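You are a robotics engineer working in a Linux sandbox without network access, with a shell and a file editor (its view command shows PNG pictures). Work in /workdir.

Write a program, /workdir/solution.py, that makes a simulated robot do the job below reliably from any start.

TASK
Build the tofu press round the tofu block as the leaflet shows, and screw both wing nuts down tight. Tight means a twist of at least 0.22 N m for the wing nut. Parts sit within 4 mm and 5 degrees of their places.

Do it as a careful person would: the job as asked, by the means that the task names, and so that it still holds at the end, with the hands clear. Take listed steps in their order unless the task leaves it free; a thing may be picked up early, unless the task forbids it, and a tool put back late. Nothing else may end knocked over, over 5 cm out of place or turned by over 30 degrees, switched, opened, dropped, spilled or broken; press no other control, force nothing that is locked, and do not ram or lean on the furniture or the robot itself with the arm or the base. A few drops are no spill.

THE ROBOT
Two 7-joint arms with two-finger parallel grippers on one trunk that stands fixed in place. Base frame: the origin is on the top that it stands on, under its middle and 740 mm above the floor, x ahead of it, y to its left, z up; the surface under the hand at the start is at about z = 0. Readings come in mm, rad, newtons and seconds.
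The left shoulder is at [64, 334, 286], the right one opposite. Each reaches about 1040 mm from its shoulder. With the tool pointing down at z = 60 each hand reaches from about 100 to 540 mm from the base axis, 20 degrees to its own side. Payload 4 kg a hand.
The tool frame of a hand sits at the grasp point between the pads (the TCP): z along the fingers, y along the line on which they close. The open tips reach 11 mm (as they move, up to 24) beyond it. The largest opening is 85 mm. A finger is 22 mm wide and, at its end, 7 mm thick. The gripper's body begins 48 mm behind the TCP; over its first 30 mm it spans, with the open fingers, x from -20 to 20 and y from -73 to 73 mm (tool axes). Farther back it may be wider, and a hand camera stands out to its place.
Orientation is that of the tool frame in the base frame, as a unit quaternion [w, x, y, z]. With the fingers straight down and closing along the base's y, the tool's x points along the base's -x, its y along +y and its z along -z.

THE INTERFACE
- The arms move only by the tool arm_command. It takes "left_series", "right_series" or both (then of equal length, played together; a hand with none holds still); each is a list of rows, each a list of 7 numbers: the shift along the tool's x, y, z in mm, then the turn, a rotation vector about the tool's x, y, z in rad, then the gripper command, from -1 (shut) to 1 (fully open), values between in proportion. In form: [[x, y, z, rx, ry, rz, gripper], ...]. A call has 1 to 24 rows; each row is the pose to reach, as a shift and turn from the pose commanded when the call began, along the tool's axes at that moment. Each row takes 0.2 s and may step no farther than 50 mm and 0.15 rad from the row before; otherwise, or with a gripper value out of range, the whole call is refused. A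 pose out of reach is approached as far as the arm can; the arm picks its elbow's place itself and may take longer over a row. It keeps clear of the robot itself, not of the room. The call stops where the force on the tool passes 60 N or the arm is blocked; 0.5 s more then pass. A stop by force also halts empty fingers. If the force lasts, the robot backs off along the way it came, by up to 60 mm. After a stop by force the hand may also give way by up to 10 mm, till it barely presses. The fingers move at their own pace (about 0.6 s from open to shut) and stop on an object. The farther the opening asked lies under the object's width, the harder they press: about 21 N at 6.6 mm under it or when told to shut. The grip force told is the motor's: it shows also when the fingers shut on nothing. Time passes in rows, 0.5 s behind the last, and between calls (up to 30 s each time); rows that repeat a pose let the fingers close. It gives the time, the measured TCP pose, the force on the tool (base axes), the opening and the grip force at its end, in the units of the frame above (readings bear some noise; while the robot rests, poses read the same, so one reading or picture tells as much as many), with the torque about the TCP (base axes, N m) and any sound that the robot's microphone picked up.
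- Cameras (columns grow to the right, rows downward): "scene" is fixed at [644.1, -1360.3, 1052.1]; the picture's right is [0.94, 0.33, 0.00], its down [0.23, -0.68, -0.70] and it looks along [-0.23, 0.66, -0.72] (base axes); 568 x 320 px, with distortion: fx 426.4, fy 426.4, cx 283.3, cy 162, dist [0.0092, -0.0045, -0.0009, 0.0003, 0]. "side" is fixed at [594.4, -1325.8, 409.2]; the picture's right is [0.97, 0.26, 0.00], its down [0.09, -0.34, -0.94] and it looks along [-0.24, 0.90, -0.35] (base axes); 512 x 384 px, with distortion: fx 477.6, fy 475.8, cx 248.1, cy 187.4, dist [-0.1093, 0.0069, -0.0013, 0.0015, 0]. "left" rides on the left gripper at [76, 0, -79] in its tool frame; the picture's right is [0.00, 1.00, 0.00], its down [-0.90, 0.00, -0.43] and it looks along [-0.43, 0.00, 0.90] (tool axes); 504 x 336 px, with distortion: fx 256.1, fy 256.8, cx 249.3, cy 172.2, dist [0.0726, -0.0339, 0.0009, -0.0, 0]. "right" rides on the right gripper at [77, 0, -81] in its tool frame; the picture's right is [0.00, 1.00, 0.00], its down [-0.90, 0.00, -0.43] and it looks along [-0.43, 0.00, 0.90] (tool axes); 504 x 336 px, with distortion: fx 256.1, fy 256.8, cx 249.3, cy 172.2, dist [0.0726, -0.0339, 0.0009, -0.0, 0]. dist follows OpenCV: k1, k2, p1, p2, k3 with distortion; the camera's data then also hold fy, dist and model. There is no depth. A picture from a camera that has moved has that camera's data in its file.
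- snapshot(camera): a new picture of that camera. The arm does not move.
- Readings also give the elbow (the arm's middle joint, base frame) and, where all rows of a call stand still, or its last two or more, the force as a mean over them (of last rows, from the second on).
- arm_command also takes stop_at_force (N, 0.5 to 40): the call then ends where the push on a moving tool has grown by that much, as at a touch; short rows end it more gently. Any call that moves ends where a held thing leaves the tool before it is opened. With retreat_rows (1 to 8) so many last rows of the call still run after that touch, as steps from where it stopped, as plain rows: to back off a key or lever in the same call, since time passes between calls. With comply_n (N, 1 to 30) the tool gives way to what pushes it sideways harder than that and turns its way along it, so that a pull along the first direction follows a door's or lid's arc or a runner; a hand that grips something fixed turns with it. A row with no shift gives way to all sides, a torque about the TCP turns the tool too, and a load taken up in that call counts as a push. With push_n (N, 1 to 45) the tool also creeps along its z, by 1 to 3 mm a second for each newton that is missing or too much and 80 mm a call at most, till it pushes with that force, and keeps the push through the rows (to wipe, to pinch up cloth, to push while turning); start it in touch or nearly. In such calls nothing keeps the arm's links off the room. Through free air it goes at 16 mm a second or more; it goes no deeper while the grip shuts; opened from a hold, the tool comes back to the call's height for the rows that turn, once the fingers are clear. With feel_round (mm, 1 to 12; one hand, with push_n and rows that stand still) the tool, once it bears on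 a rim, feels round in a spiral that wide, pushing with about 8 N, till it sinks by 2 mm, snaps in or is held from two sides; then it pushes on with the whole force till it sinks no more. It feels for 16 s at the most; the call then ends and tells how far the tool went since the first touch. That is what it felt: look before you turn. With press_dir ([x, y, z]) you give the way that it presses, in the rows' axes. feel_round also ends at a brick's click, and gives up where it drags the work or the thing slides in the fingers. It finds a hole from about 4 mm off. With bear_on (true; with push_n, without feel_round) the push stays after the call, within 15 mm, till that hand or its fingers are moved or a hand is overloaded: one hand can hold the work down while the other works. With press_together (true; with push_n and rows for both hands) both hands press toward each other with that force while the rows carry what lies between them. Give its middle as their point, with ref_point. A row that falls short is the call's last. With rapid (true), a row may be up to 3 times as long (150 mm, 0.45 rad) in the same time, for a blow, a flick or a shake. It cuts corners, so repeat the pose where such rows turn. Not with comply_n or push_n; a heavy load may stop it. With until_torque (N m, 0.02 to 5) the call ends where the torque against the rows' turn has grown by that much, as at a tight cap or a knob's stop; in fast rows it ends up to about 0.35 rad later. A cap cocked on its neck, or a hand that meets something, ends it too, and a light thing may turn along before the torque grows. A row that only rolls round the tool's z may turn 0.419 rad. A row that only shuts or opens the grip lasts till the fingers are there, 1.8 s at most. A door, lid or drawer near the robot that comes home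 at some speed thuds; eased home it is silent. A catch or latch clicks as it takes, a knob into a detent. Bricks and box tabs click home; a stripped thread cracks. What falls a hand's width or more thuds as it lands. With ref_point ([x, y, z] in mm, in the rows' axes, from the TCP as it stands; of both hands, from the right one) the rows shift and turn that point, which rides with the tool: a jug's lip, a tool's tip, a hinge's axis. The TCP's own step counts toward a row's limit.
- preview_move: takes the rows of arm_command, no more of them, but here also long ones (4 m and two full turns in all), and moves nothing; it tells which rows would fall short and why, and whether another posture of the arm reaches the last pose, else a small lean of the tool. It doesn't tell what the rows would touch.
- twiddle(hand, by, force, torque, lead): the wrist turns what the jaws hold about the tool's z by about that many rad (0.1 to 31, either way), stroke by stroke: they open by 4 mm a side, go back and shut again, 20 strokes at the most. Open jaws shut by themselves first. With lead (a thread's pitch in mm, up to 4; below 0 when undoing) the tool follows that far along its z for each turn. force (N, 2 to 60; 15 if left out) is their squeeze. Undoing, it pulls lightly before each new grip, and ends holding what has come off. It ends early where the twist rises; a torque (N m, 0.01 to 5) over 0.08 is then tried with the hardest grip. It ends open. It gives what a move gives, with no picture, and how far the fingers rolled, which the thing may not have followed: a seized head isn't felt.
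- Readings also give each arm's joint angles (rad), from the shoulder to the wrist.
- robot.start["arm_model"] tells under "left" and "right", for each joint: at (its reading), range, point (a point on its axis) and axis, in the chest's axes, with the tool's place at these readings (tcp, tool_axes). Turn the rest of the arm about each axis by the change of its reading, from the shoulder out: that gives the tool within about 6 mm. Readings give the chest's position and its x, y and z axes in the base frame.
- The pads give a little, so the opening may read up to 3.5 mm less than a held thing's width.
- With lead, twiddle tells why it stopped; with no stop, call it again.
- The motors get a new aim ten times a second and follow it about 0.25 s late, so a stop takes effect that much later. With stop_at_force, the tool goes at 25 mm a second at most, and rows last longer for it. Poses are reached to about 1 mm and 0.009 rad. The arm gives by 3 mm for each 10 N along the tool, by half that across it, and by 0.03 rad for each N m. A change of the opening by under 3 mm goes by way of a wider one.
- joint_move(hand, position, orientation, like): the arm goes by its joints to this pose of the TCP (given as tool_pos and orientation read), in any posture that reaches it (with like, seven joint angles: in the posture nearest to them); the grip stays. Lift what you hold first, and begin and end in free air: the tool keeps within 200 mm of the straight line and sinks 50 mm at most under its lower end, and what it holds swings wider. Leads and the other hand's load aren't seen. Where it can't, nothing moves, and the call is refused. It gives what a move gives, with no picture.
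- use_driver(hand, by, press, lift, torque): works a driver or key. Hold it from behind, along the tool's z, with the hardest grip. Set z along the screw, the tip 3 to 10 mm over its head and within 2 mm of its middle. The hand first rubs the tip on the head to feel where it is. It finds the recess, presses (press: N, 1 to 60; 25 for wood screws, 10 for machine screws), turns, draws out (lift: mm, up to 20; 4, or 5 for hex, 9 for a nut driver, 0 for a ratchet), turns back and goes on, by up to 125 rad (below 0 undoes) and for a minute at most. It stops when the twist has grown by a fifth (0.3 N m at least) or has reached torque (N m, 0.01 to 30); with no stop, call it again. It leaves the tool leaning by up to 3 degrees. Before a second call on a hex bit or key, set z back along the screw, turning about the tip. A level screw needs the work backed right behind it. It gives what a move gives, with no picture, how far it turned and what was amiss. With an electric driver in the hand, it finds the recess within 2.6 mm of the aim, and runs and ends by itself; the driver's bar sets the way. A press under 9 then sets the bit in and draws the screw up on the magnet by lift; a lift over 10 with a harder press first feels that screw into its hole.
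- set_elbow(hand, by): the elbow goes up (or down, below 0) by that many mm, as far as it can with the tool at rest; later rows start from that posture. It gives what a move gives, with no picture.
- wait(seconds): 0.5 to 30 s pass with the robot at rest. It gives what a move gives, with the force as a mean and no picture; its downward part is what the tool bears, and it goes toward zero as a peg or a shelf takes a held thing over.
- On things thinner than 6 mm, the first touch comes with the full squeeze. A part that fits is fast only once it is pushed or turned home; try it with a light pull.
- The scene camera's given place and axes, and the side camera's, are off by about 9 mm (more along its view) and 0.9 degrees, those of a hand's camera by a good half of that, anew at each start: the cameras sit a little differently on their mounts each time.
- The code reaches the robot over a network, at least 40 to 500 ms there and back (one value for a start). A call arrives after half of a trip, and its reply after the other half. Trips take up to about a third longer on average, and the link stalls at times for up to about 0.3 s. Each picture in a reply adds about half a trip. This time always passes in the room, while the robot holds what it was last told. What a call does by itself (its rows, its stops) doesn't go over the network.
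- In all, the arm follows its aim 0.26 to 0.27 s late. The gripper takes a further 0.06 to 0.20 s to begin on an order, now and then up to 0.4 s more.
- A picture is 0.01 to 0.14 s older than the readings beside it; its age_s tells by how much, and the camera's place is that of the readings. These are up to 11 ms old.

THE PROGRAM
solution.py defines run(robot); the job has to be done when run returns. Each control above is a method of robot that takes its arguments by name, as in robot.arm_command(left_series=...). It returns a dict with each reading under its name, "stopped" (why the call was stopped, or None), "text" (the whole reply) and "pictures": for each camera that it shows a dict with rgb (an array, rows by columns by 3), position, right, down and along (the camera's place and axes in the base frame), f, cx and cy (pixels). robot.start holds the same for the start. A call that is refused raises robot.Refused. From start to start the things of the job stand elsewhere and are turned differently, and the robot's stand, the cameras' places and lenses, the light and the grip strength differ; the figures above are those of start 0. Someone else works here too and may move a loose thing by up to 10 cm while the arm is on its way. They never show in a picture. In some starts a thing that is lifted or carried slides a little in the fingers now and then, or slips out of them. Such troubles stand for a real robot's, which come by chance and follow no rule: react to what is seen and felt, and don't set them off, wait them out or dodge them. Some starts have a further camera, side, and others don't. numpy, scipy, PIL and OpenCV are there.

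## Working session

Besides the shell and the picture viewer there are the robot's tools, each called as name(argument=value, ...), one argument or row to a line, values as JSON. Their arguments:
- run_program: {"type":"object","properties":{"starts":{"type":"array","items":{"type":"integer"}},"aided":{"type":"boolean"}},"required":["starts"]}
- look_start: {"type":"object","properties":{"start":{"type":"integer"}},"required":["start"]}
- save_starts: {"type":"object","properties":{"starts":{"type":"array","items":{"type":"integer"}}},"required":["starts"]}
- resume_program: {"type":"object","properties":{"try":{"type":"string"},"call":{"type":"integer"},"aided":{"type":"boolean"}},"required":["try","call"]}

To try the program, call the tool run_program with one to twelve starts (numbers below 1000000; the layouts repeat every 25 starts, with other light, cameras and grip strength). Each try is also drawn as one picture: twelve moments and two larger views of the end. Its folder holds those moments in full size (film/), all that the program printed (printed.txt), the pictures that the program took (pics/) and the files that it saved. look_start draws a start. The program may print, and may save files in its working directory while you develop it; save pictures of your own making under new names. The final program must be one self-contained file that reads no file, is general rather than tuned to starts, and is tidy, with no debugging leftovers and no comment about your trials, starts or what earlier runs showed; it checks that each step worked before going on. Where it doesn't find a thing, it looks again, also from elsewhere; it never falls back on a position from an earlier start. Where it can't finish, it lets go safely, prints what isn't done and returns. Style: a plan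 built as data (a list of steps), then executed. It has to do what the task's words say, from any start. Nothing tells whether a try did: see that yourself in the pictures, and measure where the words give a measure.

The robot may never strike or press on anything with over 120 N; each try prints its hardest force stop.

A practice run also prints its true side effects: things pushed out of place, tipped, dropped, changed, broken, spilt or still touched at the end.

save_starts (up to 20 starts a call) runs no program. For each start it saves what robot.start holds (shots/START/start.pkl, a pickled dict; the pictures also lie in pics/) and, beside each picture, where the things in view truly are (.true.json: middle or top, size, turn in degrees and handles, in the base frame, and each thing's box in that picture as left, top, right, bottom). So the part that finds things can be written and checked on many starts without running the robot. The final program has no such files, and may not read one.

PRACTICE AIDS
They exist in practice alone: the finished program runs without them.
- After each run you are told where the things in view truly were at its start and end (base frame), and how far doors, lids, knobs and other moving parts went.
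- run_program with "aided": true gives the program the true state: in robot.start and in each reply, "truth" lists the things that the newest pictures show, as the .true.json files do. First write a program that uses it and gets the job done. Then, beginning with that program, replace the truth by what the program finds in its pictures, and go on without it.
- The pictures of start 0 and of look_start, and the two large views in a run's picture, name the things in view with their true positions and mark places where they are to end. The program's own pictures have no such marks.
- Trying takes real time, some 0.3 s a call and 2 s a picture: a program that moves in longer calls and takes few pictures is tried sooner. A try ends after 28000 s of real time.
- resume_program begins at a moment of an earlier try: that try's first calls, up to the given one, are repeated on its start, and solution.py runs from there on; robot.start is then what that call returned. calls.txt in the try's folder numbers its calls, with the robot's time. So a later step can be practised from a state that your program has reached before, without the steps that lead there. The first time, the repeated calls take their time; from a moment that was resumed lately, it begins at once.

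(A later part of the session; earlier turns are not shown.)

```bash
cd /workdir && wc -l src/*.py && cat build.sh && cat src/a_geometry.py src/b_vision.py
```

```text
  285 src/a_geometry.py
  242 src/b_vision.py
  142 src/c_finding.py
  158 src/d_arm.py
  156 src/e_room.py
   83 src/f_grasps.py
  163 src/g_surveyor.py
  257 src/h_builder.py
   47 src/i_plan.py
 1533 total
#!/bin/bash
cd /workdir; cat src/*.py "$@" > solution.py; python3 -m py_compile solution.py
"""Build the tofu press round the tofu block and screw its wing nuts down.

Lengths are in mm and angles in rad; poses are 4 x 4 matrices in the robot's
base frame. A part's own frame sits in the middle of its underside, z up, with
y across the faces that the fingers hold.
"""
from collections import namedtuple
from functools import cached_property, lru_cache
from itertools import product

import cv2
import numpy as np
from scipy.optimize import least_squares
from scipy.spatial.distance import cdist
from scipy.spatial.transform import Rotation


class Trouble(Exception):
    """Something did not go as planned."""


# ---------------------------------------------------------------- geometry

def turn(vector):
    return cv2.Rodrigues(np.asarray(vector, float))[0]


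def turn_of(matrix):
    return Rotation.from_matrix(matrix[:3, :3]).as_rotvec()


def motion(shift=(0, 0, 0), rotation=(0, 0, 0)):
    pose = np.eye(4)
    pose[:3, :3], pose[:3, 3] = turn(rotation), shift
    return pose


def frame(x=0.0, y=0.0, z=0.0, yaw=0.0):
    return motion((x, y, z), (0, 0, yaw))


def inverse(pose):
    return np.linalg.inv(pose)


def apply(pose, points):
    return np.asarray(points, float) @ pose[:3, :3].T + pose[:3, 3]


def raised(pose, height):
    return frame(z=height) @ pose


def yaw_of(pose):
    return np.arctan2(pose[1, 0], pose[0, 0])


def wrap(angle, period=2 * np.pi):
    return (angle + period / 2) % period - period / 2


def norm(vectors):
    return np.linalg.norm(vectors, axis=-1)


def apart(pose, other):
    return norm(pose[:2, 3] - other[:2, 3])


def distance(pose, other):
    """How far two poses are apart, a turn counted as at the end of a 60 mm lever."""
    step = inverse(pose) @ other
    return np.hypot(norm(step[:3, 3]), 60 * norm(cv2.Rodrigues(step[:3, :3])[0].ravel()))


def between(pose, other, share):
    step = inverse(pose) @ other
    return pose @ motion(share * step[:3, 3], share * cv2.Rodrigues(step[:3, :3])[0].ravel())


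def block(length, width, bottom, top, x=0.0, y=0.0):
    return (x - length / 2, y - width / 2, bottom, x + length / 2, y + width / 2, top)


def corners_of(box, grow=0.0):
    return np.array(list(product(*zip(box[:3] - grow, box[3:] + grow))))


def skin(boxes, spacing):
    """Points on the faces of boxes, as spheres (x, y, z, radius) without size."""
    points = []
    for box in boxes:
        axes = [np.linspace(a, b, int(np.ceil((b - a) / spacing)) + 1) for a, b in zip(box[:3], box[3:])]
        grid = np.stack(np.meshgrid(*axes), -1).reshape(-1, 3)
        points.append(grid[(np.isclose(grid, box[:3]) | np.isclose(grid, box[3:])).any(1)])
    return np.pad(np.vstack(points), ((0, 0), (0, 1)))


def placed(pose, spheres):
    return np.column_stack([apply(pose, spheres[:, :3]), spheres[:, 3]])


def clearance(spheres, bodies, enough):
    """The smallest gap between spheres and bodies, counted up to `enough`."""
    gap, centres, radii = enough, spheres[:, :3].T.copy(), spheres[:, 3].copy()
    low, high = (centres - radii).min(1), (centres + radii).max(1)
    for body in bodies:
        corners = apply(body.pose, body.model.corners)
        if max((corners.min(0) - high).max(), (low - corners.max(0)).max()) < gap:
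            local = body.pose[:3, :3].T @ (centres - body.pose[:3, 3:])
            near = beyond(body.model.bounds, local).max(0) - radii < gap
            if near.any():
                outside = beyond(body.model.boxes, local[:, near])
                gaps = np.sqrt((np.maximum(outside, 0) ** 2).sum(1)) + np.minimum(outside.max(1), 0)
                gap = min(gap, (gaps - radii[near]).min())
    return gap


def beyond(boxes, columns):
    """How far points, given as columns, lie outside boxes along each axis."""
    return np.maximum(boxes[..., :3, None] - columns, columns - boxes[..., 3:, None])


def hidden(points, eye, pose, boxes, grow=0.0):
    """Which of the points the boxes hide from the eye."""
    start = (points - pose[:3, 3]) @ pose[:3, :3]
    ray = (eye - pose[:3, 3]) @ pose[:3, :3] - start + 1e-9
    near = (boxes[:, :3] - grow - start[:, None]) / ray[:, None]
    far = (boxes[:, 3:] + grow - start[:, None]) / ray[:, None]
    enter, leave = np.minimum(near, far).max(2), np.maximum(near, far).min(2)
    return (np.maximum(enter, 0) < np.minimum(leave, 1)).any(1)


# ------------------------------------------------------------------- parts

BEVEL = 0.15            # rounded edges show this far inside a part's size
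EDGE_SPACING = 3.0
ROD_X, ROD_TOP, BAR_TOP = 99.0, 142.0, 130.0
RING_Z, WING_TOP = 12.2, 21.0


def line(a, b, spacing=EDGE_SPACING):
    """Samples (point, direction) along an edge."""
    a, b = np.array(a, float), np.array(b, float)
    count = max(min(9, int(norm(b - a)) - 1), int(norm(b - a) / spacing) - 1)
    steps = np.arange(1, count + 1)[:, None] / (count + 1)
    return np.hstack([a + steps * (b - a), np.tile((b - a) / norm(b - a), (count, 1))])


def outline(corners, spacing=EDGE_SPACING):
    return [line(a, b, spacing) for a, b in zip(corners, np.roll(corners, -1, 0))]


def rectangle(length, width, z, x=0.0, y=0.0):
    signs = ((-1, -1), (1, -1), (1, 1), (-1, 1))
    return outline([(x + i * length / 2, y + j * width / 2, z) for i, j in signs])


def circle(radius, z, x=0.0, y=0.0, count=14):
    angle = np.arange(count) * 2 * np.pi / count
    cos, sin, zero = np.cos(angle), np.sin(angle), np.zeros(count)
    return [np.column_stack([x + radius * cos, y + radius * sin, z + zero, -sin, cos, zero])]


def prism(half_profile, width, bevel=BEVEL):
    """Edges of a square-cornered plate; its (x, z) profile is mirrored about x = 0."""
    profile = np.array(half_profile + [(-x, z) for x, z in half_profile[::-1]], float)
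    heading = np.sign(np.roll(profile, -1, 0) - np.roll(profile, 1, 0))
    profile += bevel * heading[:, ::-1] * (-1, 1)
    front, back = ([(x, side * (width / 2 - bevel), z) for x, z in profile] for side in (-1, 1))
    return outline(front) + outline(back) + [line(a, b) for a, b in zip(front, back)]


def slab(length, width, bottom, top, bevel=BEVEL):
    return prism([(length / 2, bottom), (length / 2, top)], width, bevel)


class Model:
    """The shape of a thing: boxes that fill it and the edges that a camera sees."""

    def __init__(self, name, boxes, edges=()):
        self.name = name
        self.boxes = np.array(boxes, float)
        self.edges = np.vstack([np.zeros((0, 6)), *edges])
        self.bounds = np.append(self.boxes[:, :3].min(0), self.boxes[:, 3:].max(0))
        self.corners = corners_of(self.bounds)
        self.height = self.bounds[5]

    @lru_cache(None)
    def spheres(self, spacing):
        return skin(self.boxes, spacing)


class Body:
    """A thing, where it is and what rides on it."""

    def __init__(self, model, pose):
        self.model, self.pose, self.load = model, pose, []

    def move(self, pose):
        for part in self.load:
            part.pose = pose @ inverse(self.pose) @ part.pose
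        self.pose = pose

    def middle(self):
        return apply(self.pose, (0, 0, min(self.model.height / 2, 40)))


BASE = Model(
    "press base",
    [block(240, 136, 0, 22)]
    + [box for x in (-ROD_X, ROD_X) for box in (block(8, 8, 0, ROD_TOP, x), block(17, 17, 0, 114, x))],
    slab(240, 136, 0, 22) + rectangle(165.8, 13.6, 21.85, y=36) + rectangle(165.8, 13.6, 21.85, y=-36))
DRAIN = Model(
    "drain board", [block(108, 57, 0, 16)],
    slab(108, 57, 0, 16, 0.1) + circle(4.5, 16, 35) + circle(4.5, 16, -35)
    + [circle(2, 16, x, y, 6)[0] for x, y in product((-20, 0, 20), (-16, 0, 16))])
TOFU = Model("tofu block", [block(102, 52, 1.2, 34.4)], slab(102, 52, 1.2, 34.4))
LONG = Model(
    "long side board",
    [block(164, 12, 0, 40), block(108.8, 12, 0, 74), block(14.4, 12, 0, 74, 74.8), block(14.4, 12, 0, 74, -74.8)],
    prism([(82, 0), (82, 74), (67.6, 74), (67.6, 40), (54.4, 40), (54.4, 74)], 12))
SHORT = Model(
    "short end board",
    [block(116, 12, 34, 68), block(58.8, 12, 0, 68), block(15.4, 12, 0, 68, 50.3), block(15.4, 12, 0, 68, -50.3)],
    prism([(29.4, 0), (29.4, 34), (42.6, 34), (42.6, 0), (58, 0), (58, 68)], 12))
LID = Model(
    "pressing lid", [block(108, 58, 0, 12), block(72, 22, 0, 40)],
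    slab(108, 58, 0, 12, 0.4) + slab(72, 22, 11.6, 40, 0.4))
BAR = Model(
    "cross bar", [block(234, 30, 0, 16)],
    slab(234, 30, 0, 16, 0.15) + circle(4.75, 16, ROD_X) + circle(4.75, 16, -ROD_X))
NUT = Model(
    "wing nut", [block(17, 17, 0, 12), block(3.2, 8, 0, WING_TOP, y=19), block(3.2, 8, 0, WING_TOP, y=-19)],
    circle(7.8, RING_Z, count=26) + circle(4.3, RING_Z, count=18)
    + rectangle(3.2, 7, WING_TOP, y=19) + rectangle(3.2, 7, WING_TOP, y=-19))
STAND = Model("board stand", [block(184, 184, 0, 16)], slab(184, 184, 0, 16))
STAND_SLOTS = ((SHORT, frame(y=-72, z=6)), (SHORT, frame(y=-24, z=6)),
               (LONG, frame(y=24, z=6)), (LONG, frame(y=72, z=6)))
LEAFLET_SHEET = np.array([(-210, -96.5, 0), (210, -96.5, 0), (210, 38, 265), (-210, 38, 265)], float)
LEAFLET = Model(
    "leaflet", [(-210, -96.5 + 134.5 * i / 18, 0, 210, 96.5, 265 * (i + 1) / 18) for i in range(18)],
    outline(LEAFLET_SHEET, 8.0))
SAUCER = Model("saucer", [block(150, 4, 0, 10, y=y) for y in (-46, 46)] + [block(4, 96, 0, 10, x) for x in (-73, 73)])
WALL = Model("wall", [(-3000, 0, -100, 3000, 500, 3000)])
TABLE = Model("table", [block(6000, 6000, -100, 0)])
TRUNK = Model("trunk", [block(96, 96, 0, 110), (-110, -40, 60, 60, 40, 125), block(50, 50, 0, 450), block(50, 50, 450, 1400)])
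PEDESTAL = Model("arm's foot", [block(96, 60, 0, 290), block(60, 96, 0, 290), block(80, 80, 0, 290)])


# -------------------------------------------------------------------- hand

FULL_OPENING = 85.0
FINGERS_DOWN = motion(rotation=(np.pi, 0, 0))
HAND_BODY = [block(76, 56, -150, -100), block(56, 84, -150, -100), (-60, -20, -132, -30, 20, -86),
             (35, -12, -135, 70, 12, -100), (64, -24, -125, 104, 24, -78), (35, -48, -200, 88, 48, -140)]


def tip_reach(opening):
    """How far the finger tips stand beyond the TCP."""
    return np.sqrt(57.5 ** 2 - (opening / 2 - 5.7) ** 2) - 33.2


@lru_cache(None)
def finger_boxes(opening):
    pad, tip = opening / 2, tip_reach(opening)
    crank = 0.8 * (1 - opening / FULL_OPENING) - 0.12
    knuckle = np.array([pad + 25.5, tip - 51])
    elbow = np.array([30.6 + 31.7 * np.cos(crank), 31.7 * np.sin(crank) - 83.5])
    finger = [(-11, pad, tip - 38, 11, pad + 7.5, tip), (-10, pad, tip - 42, 10, pad + 13.5, tip - 6),
              (-19.5, pad + 1, tip - 58, 19.5, pad + 14, tip - 38), (-14, pad + 1, tip - 58, 14, pad + 32, tip - 44)]
    for share in (0.25, 0.5, 0.75, 1.0):
        y, z = knuckle + share * (elbow - knuckle)
        finger.append(block(29, 17, z - 8, z + 8, y=y))
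        y, z = (1 - share) * np.array([pad + 7.5, tip - 44.5]) + share * np.array([13.2, -77.5])
        finger.append(block(39, 14, z - 8, z + 8, y=y))
    mirrored = [(x0, -y1, z0, x1, -y0, z1) for x0, y0, z0, x1, y1, z1 in finger]
    return np.array(finger + mirrored + [block(40, 84, -100, -62), block(32, 50, -100, -48)])


@lru_cache(None)
def hand_spheres(opening, spacing):
    return np.vstack([skin(finger_boxes(opening), spacing), skin(HAND_BODY, spacing + 2)])


# ---------------------------------------------------------------- pictures

ON_TABLE = (30, 30, 1e-3, 1e-6, 1e-6, 0.5)      # how freely a fit may shift and turn a body
MOUNT_PLAY = (8, 8, 8, 0.012, 0.012, 0.012)
UNSURE_VIEW = (30, 30, 8, 0.01, 0.01, 0.5)
TABLE_TONES = (-0.32, 0.02, 4.6)
LATTICE = np.array(list(product(np.linspace(0, 1, 9), np.linspace(0, 1, 5), np.linspace(0, 1, 17))))


class Mount:
    """The correction from a camera's given place to its true one."""

    def __init__(self):
        self.correction, self.known = np.eye(4), False


class Picture:
    """A camera's picture with its lens and place; for a hand camera also the tool's state."""

    def __init__(self, data, mount, tool=None, opening=None):
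        self.data, self.mount, self.tool, self.opening = data, mount, tool, opening
        self.rgb = np.asarray(data["rgb"], np.float32)
        self.light = (self.rgb / 200) ** 2.2
        self.focal = np.array([data["f"], data.get("fy", data["f"])])
        self.centre = np.array([data["cx"], data["cy"]])
        self.given = camera_pose(data)

    @property
    def pose(self):
        return self.given @ self.mount.correction

    def project(self, points):
        """The pixels of points; those out of the lens's range come out far off the picture."""
        local = apply(inverse(self.pose), points)
        depth = np.maximum(local[..., 2], 1e-3)
        x, y = np.clip(local[..., 0] / depth, -1.3, 1.3), np.clip(local[..., 1] / depth, -1.0, 1.0)
        k1, k2, p1, p2, k3 = self.data.get("dist", np.zeros(5))
        r = x * x + y * y
        gain = 1 + r * (k1 + r * (k2 + r * k3))
        bent = np.stack([x * gain + 2 * p1 * x * y + p2 * (r + 2 * x * x),
                         y * gain + 2 * p2 * x * y + p1 * (r + 2 * y * y)], -1)
        return bent * self.focal + self.centre

    @cached_property
    def tones(self):
        """Per pixel, against the table top: how much redder, how much yellower and how much brighter it is."""
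        red, green, blue = np.log(cv2.GaussianBlur(self.rgb, (0, 0), 0.7) + 6).transpose(2, 0, 1)
        tones = np.dstack([red - green, green - blue, green])
        lit = tones[green > np.median(green) - 0.6]
        table = lit[lit[:, 0] < min(np.percentile(lit[:, 0], 4) + 0.1, -0.05)]
        return tones - np.float32(np.median(table, 0) if len(table) > 1000 else TABLE_TONES)

    @cached_property
    def tabletop(self):
        """Per pixel, from 0 to 1, how much it looks like the bare table."""
        return np.clip(1.5 - 5 * self.tones[..., 0], 0, 1)

    def covered(self, pose, boxes, grow=0.0):
        """A mask of the pixels that boxes cover."""
        mask = np.zeros(self.rgb.shape[:2], np.uint8)
        for box in boxes:
            pixels = self.project(apply(pose, box[:3] - grow + LATTICE * (box[3:] - box[:3] + 2 * grow)))
            pixels = pixels[(np.abs(pixels - self.centre) < self.focal * (1.25, 0.95)).all(1)]
            if len(pixels):
                cv2.fillConvexPoly(mask, cv2.convexHull(np.rint(8 * pixels).astype(np.int32)), 1, shift=3)
        return mask

    @cached_property
    def unblocked(self):
        """A mask of the pixels that the hand's own fingers leave free."""
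        mask = np.pad(np.ones(np.subtract(self.rgb.shape[:2], 8), np.uint8), 4)
        if self.tool is not None:
            fingers = [box for box in finger_boxes(round(self.opening)) if box[5] > -55]
            mask &= 1 - self.covered(self.tool, fingers, 0.5 if self.mount.known else 9.0)
        return mask

    def edges_of(self, body, others):
        """The body's edge samples that show clear of each other, with their pixels and normals."""
        edges, eye = body.model.edges, self.pose[:3, 3]
        points = apply(body.pose, edges[:, :3])
        pixels = self.project(points)
        along = self.project(apply(body.pose, edges[:, :3] + edges[:, 3:])) - pixels
        scale = norm(along) + 1e-9
        keep = (sample(self.unblocked, pixels, cv2.INTER_NEAREST) > 0) & (scale * norm(points - eye) > 60)
        for other in {body, *others}:
            if other.model is not LEAFLET or other is not body:
                keep[keep] = ~hidden(points[keep], eye, other.pose, other.model.boxes, -0.45 if other is body else -0.1)
        edges, pixels, scale, along = edges[keep], pixels[keep], scale[keep], (along / scale[:, None])[keep]
        normals = along[:, ::-1] * (1, -1)
        across = np.abs(normals @ pixels.T - (normals * pixels).sum(1)[:, None])
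        beside = np.abs(along @ pixels.T - (along * pixels).sum(1)[:, None])
        offset = edges[:, None, :3] - edges[None, :, :3]
        distinct = norm(np.cross(offset, edges[:, None, 3:])) > 2.5
        twins = (across < 2.2) & (beside < 1 + 0.6 * EDGE_SPACING * scale[:, None]) & (np.abs(along @ along.T) > 0.97)
        return edges[:, :3], pixels, normals, ~(twins & distinct).any(1)

    def contrast(self, pixels, normals, offsets):
        """How steeply the light changes at offsets along the normals, and how strong that looks there."""
        centres = pixels[:, None] + normals[:, None] * offsets[:, None]
        step, side = 0.75 * normals[:, None], normals[:, None, ::-1] * (1, -1)
        ahead, behind = (sum(sample(self.light, centres + way * step + k * side, cv2.INTER_CUBIC) for k in (-1, 0, 1)) / 3
                         for way in (1, -1))
        steepness = norm(ahead - behind)
        return steepness, 64 * steepness / np.maximum((ahead + behind).mean(2) / 2, 0.0063) ** 0.77

    def slopes(self, pose, points, normals):
        """How far edge pixels move along their normals as a frame that carries them, and as the camera, moves."""
        relative, points = inverse(self.pose) @ pose, apply(inverse(pose), points)
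        local = apply(relative, points)
        pull = normals * self.focal / local[:, 2:]
        pull = np.column_stack([pull, -(pull * local[:, :2]).sum(1) / local[:, 2]])
        own = pull @ relative[:3, :3]
        return np.hstack([own, np.cross(points, own)]), -np.hstack([pull, np.cross(local, pull)])

    def nearest_edges(self, pixels, normals, reach):
        """For each pixel the offset of the likeliest edge within reach, and whether there is one."""
        offsets = np.arange(-reach - 0.25, reach + 0.3, 0.25)
        steepness, strength = self.contrast(pixels, normals, offsets)
        before, middle, after = steepness[:, :-2], steepness[:, 1:-1], steepness[:, 2:]
        merit = strength[:, 1:-1] * ((middle > before) & (middle >= after)) * np.exp(-(offsets[1:-1] / reach) ** 2)
        best = np.arange(len(pixels)), merit.argmax(1)
        fine = 0.125 * (before - after)[best] / np.minimum((before - 2 * middle + after)[best], -1e-9)
        return offsets[1:-1][best[1]] + np.clip(fine, -0.25, 0.25), merit[best] > 7


def camera_pose(data):
    axes = np.column_stack([data["right"], data["down"], data["along"]])
    return motion(data["position"], turn_of(axes))


def sample(image, pixels, method=cv2.INTER_LINEAR):
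    shape = pixels.shape[:-1] + image.shape[2:]
    if pixels.size == 0:
        return np.zeros(shape, image.dtype)
    grid = pixels.reshape(len(pixels), -1, 2).astype(np.float32)
    return cv2.remap(image, grid, None, method).reshape(shape)


def sightings(pictures, body, others):
    """For each picture, the edges that it should show of a body and its load; the points in the base frame."""
    for picture, part in product(pictures, [body, *body.load]):
        points, *rest = picture.edges_of(part, [body, *body.load, *others])
        if len(points):
            yield picture, apply(part.pose, points), *rest


def snap(pictures, body, others, reach, swing, plane=None):
    """Shift and turn a body, on the table or in the x-y plane of a given frame, to where its edges show best."""
    origin = frame(*body.pose[:3, 3], yaw_of(body.pose)) if plane is None else plane
    shifts = np.linspace(-reach, reach, 21)
    moves = np.array(list(product(shifts, shifts, np.linspace(-swing, swing, 13))), np.float32)
    offsets = np.arange(-40, 40.1)
    merit = np.zeros(len(moves))
    for picture, points, pixels, normals, _ in sightings(pictures, body, others):
        slopes = picture.slopes(origin, points, normals)[0][:, (0, 1, 5)].astype(np.float32)
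        spread = max(0.5, 0.05 * reach * np.median(norm(slopes[:, :2])))
        strength = cv2.GaussianBlur(np.minimum(picture.contrast(pixels, normals, offsets)[1], 45), (9, 1), spread)
        filled = sum(picture.covered(other.pose, other.model.boxes) for other in {body, *body.load, *others})
        ahead, behind = (sample(filled, pixels + way * normals, cv2.INTER_NEAREST) > 0 for way in (3, -3))
        bare = sample(picture.tabletop - 0.5, pixels[:, None] + normals[:, None] * offsets[:, None])
        border = cv2.filter2D(bare, -1, np.sign(np.arange(-10, 11.0))[None])
        strength += 4 * border * (1.0 * behind - ahead)[:, None]
        strength = cv2.resize(strength, (243, len(points)), interpolation=cv2.INTER_CUBIC)
        index = np.clip(3 * slopes @ moves.T + 121.5, 0, 242).astype(np.intp)
        merit += np.take_along_axis(strength, index, 1).sum(0)
    if merit.any():
        x, y, yaw = moves[np.argmax(merit * (1 - 0.02 * norm(moves / (reach, reach, swing))))]
        body.move(origin @ frame(x, y, 0, yaw) @ inverse(origin) @ body.pose)


def fit(pictures, bodies, others, play=ON_TABLE, pivot=np.eye(4), mount=None, reaches=(3, 2, 1.5)):
    """Refine the poses of bodies, and a camera's mount if given, from the edges in pictures.

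    `play` is how far each body may be off in the six ways to move about `pivot`, a frame within its own.
    """
    stiffness = 1 / np.array(list(play) * len(bodies) + list(MOUNT_PLAY)) ** 2
    moved = np.zeros(len(stiffness))
    for reach in reaches:
        rows, misses, trust = [], [], []
        for index, body in enumerate(bodies):
            for picture, points, pixels, normals, clear in sightings(pictures, body, [*bodies, *others]):
                offsets, found = picture.nearest_edges(pixels, normals, reach)
                of_body, of_camera = picture.slopes(body.pose @ pivot, points, normals)
                row = np.zeros((len(points), len(moved)))
                row[:, 6 * index:6 * index + 6] = of_body
                row[:, -6:] = of_camera * (picture.mount is mount)
                rows.append(row)
                misses.append(offsets)
                trust.append(found * np.where(clear, 1, 0.1))
        if not rows:
            return
        rows, misses, trust, step = np.vstack(rows), np.concatenate(misses), np.concatenate(trust), 0 * moved
        for scale in np.geomspace(reach, max(0.3, reach / 6), 8):
            weighted = rows.T * trust / (1 + ((misses - rows @ step) / scale) ** 2)
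            step = np.linalg.solve(weighted @ rows + np.diag(stiffness), weighted @ misses - stiffness * moved)
        moved += step
        for body, move in zip(bodies, step.reshape(-1, 6)):
            body.move(body.pose @ pivot @ motion(move[:3], move[3:]) @ inverse(pivot))
        if mount is not None:
            mount.correction = mount.correction @ motion(step[-6:-3], step[-3:])


def support(pictures, body, others):
    """The share of a body's visible edges that show where they should, long and cross edges counting alike."""
    hits, totals = np.zeros(2), np.zeros(2)
    for picture, points, pixels, normals, clear in sightings(pictures, body, others):
        offsets, found = picture.nearest_edges(pixels, normals, 3.0)
        slack = 0.6 + 0.3 * picture.focal[0] / norm(points - picture.pose[:3, 3])
        crosswise = np.abs(normals @ np.linalg.eigh(normals.T @ normals)[1][:, 1]) < 0.6
        hits += np.bincount(crosswise, found & (np.abs(offsets) < slack + ~clear), 2)
        totals += np.bincount(crosswise, minlength=2)
    weights = np.minimum(totals, 0.15 * totals.sum())
    return weights @ (hits / np.maximum(totals, 8)) / max(weights.sum(), 1)


def calibrate(pictures, bodies, others):
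    """Find a camera's mount from its pictures of the same bodies, led by the first of them."""
    mount, lead, start = pictures[0].mount, bodies[0], bodies[0].pose
    seen = []
    for picture in pictures:
        snap([picture], lead, others, 30, 0.08)
        fit([picture], [lead], others, UNSURE_VIEW, reaches=(5, 4, 3, 2))
        marks, pixels, *_ = picture.edges_of(lead, others)
        if len(marks) > 150 and support([picture], lead, others) > 0.5:
            seen.append((picture, marks[::8], pixels[::8]))
        lead.move(start)
    if not seen:
        raise Trouble(f"no picture shows the {lead.model.name} clearly")

    def misses(values):
        mount.correction = motion(values[:3], values[3:6])
        lead.move(start @ frame(*values[6:8], 0, values[8]))
        offsets = np.vstack([picture.project(apply(lead.pose, marks)) - pixels for picture, marks, pixels in seen])
        return np.append(0.3 * offsets, values[:6] / MOUNT_PLAY)

    misses(least_squares(misses, np.zeros(9), x_scale=(*MOUNT_PLAY, 8, 8, 0.02), loss="soft_l1").x)
    mount.known = True
    for body in bodies[1:]:
        snap(pictures, body, others, 20, 0.1)
    fit(pictures, bodies, others, mount=mount, reaches=(3, 2, 1.5, 1.5))
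```

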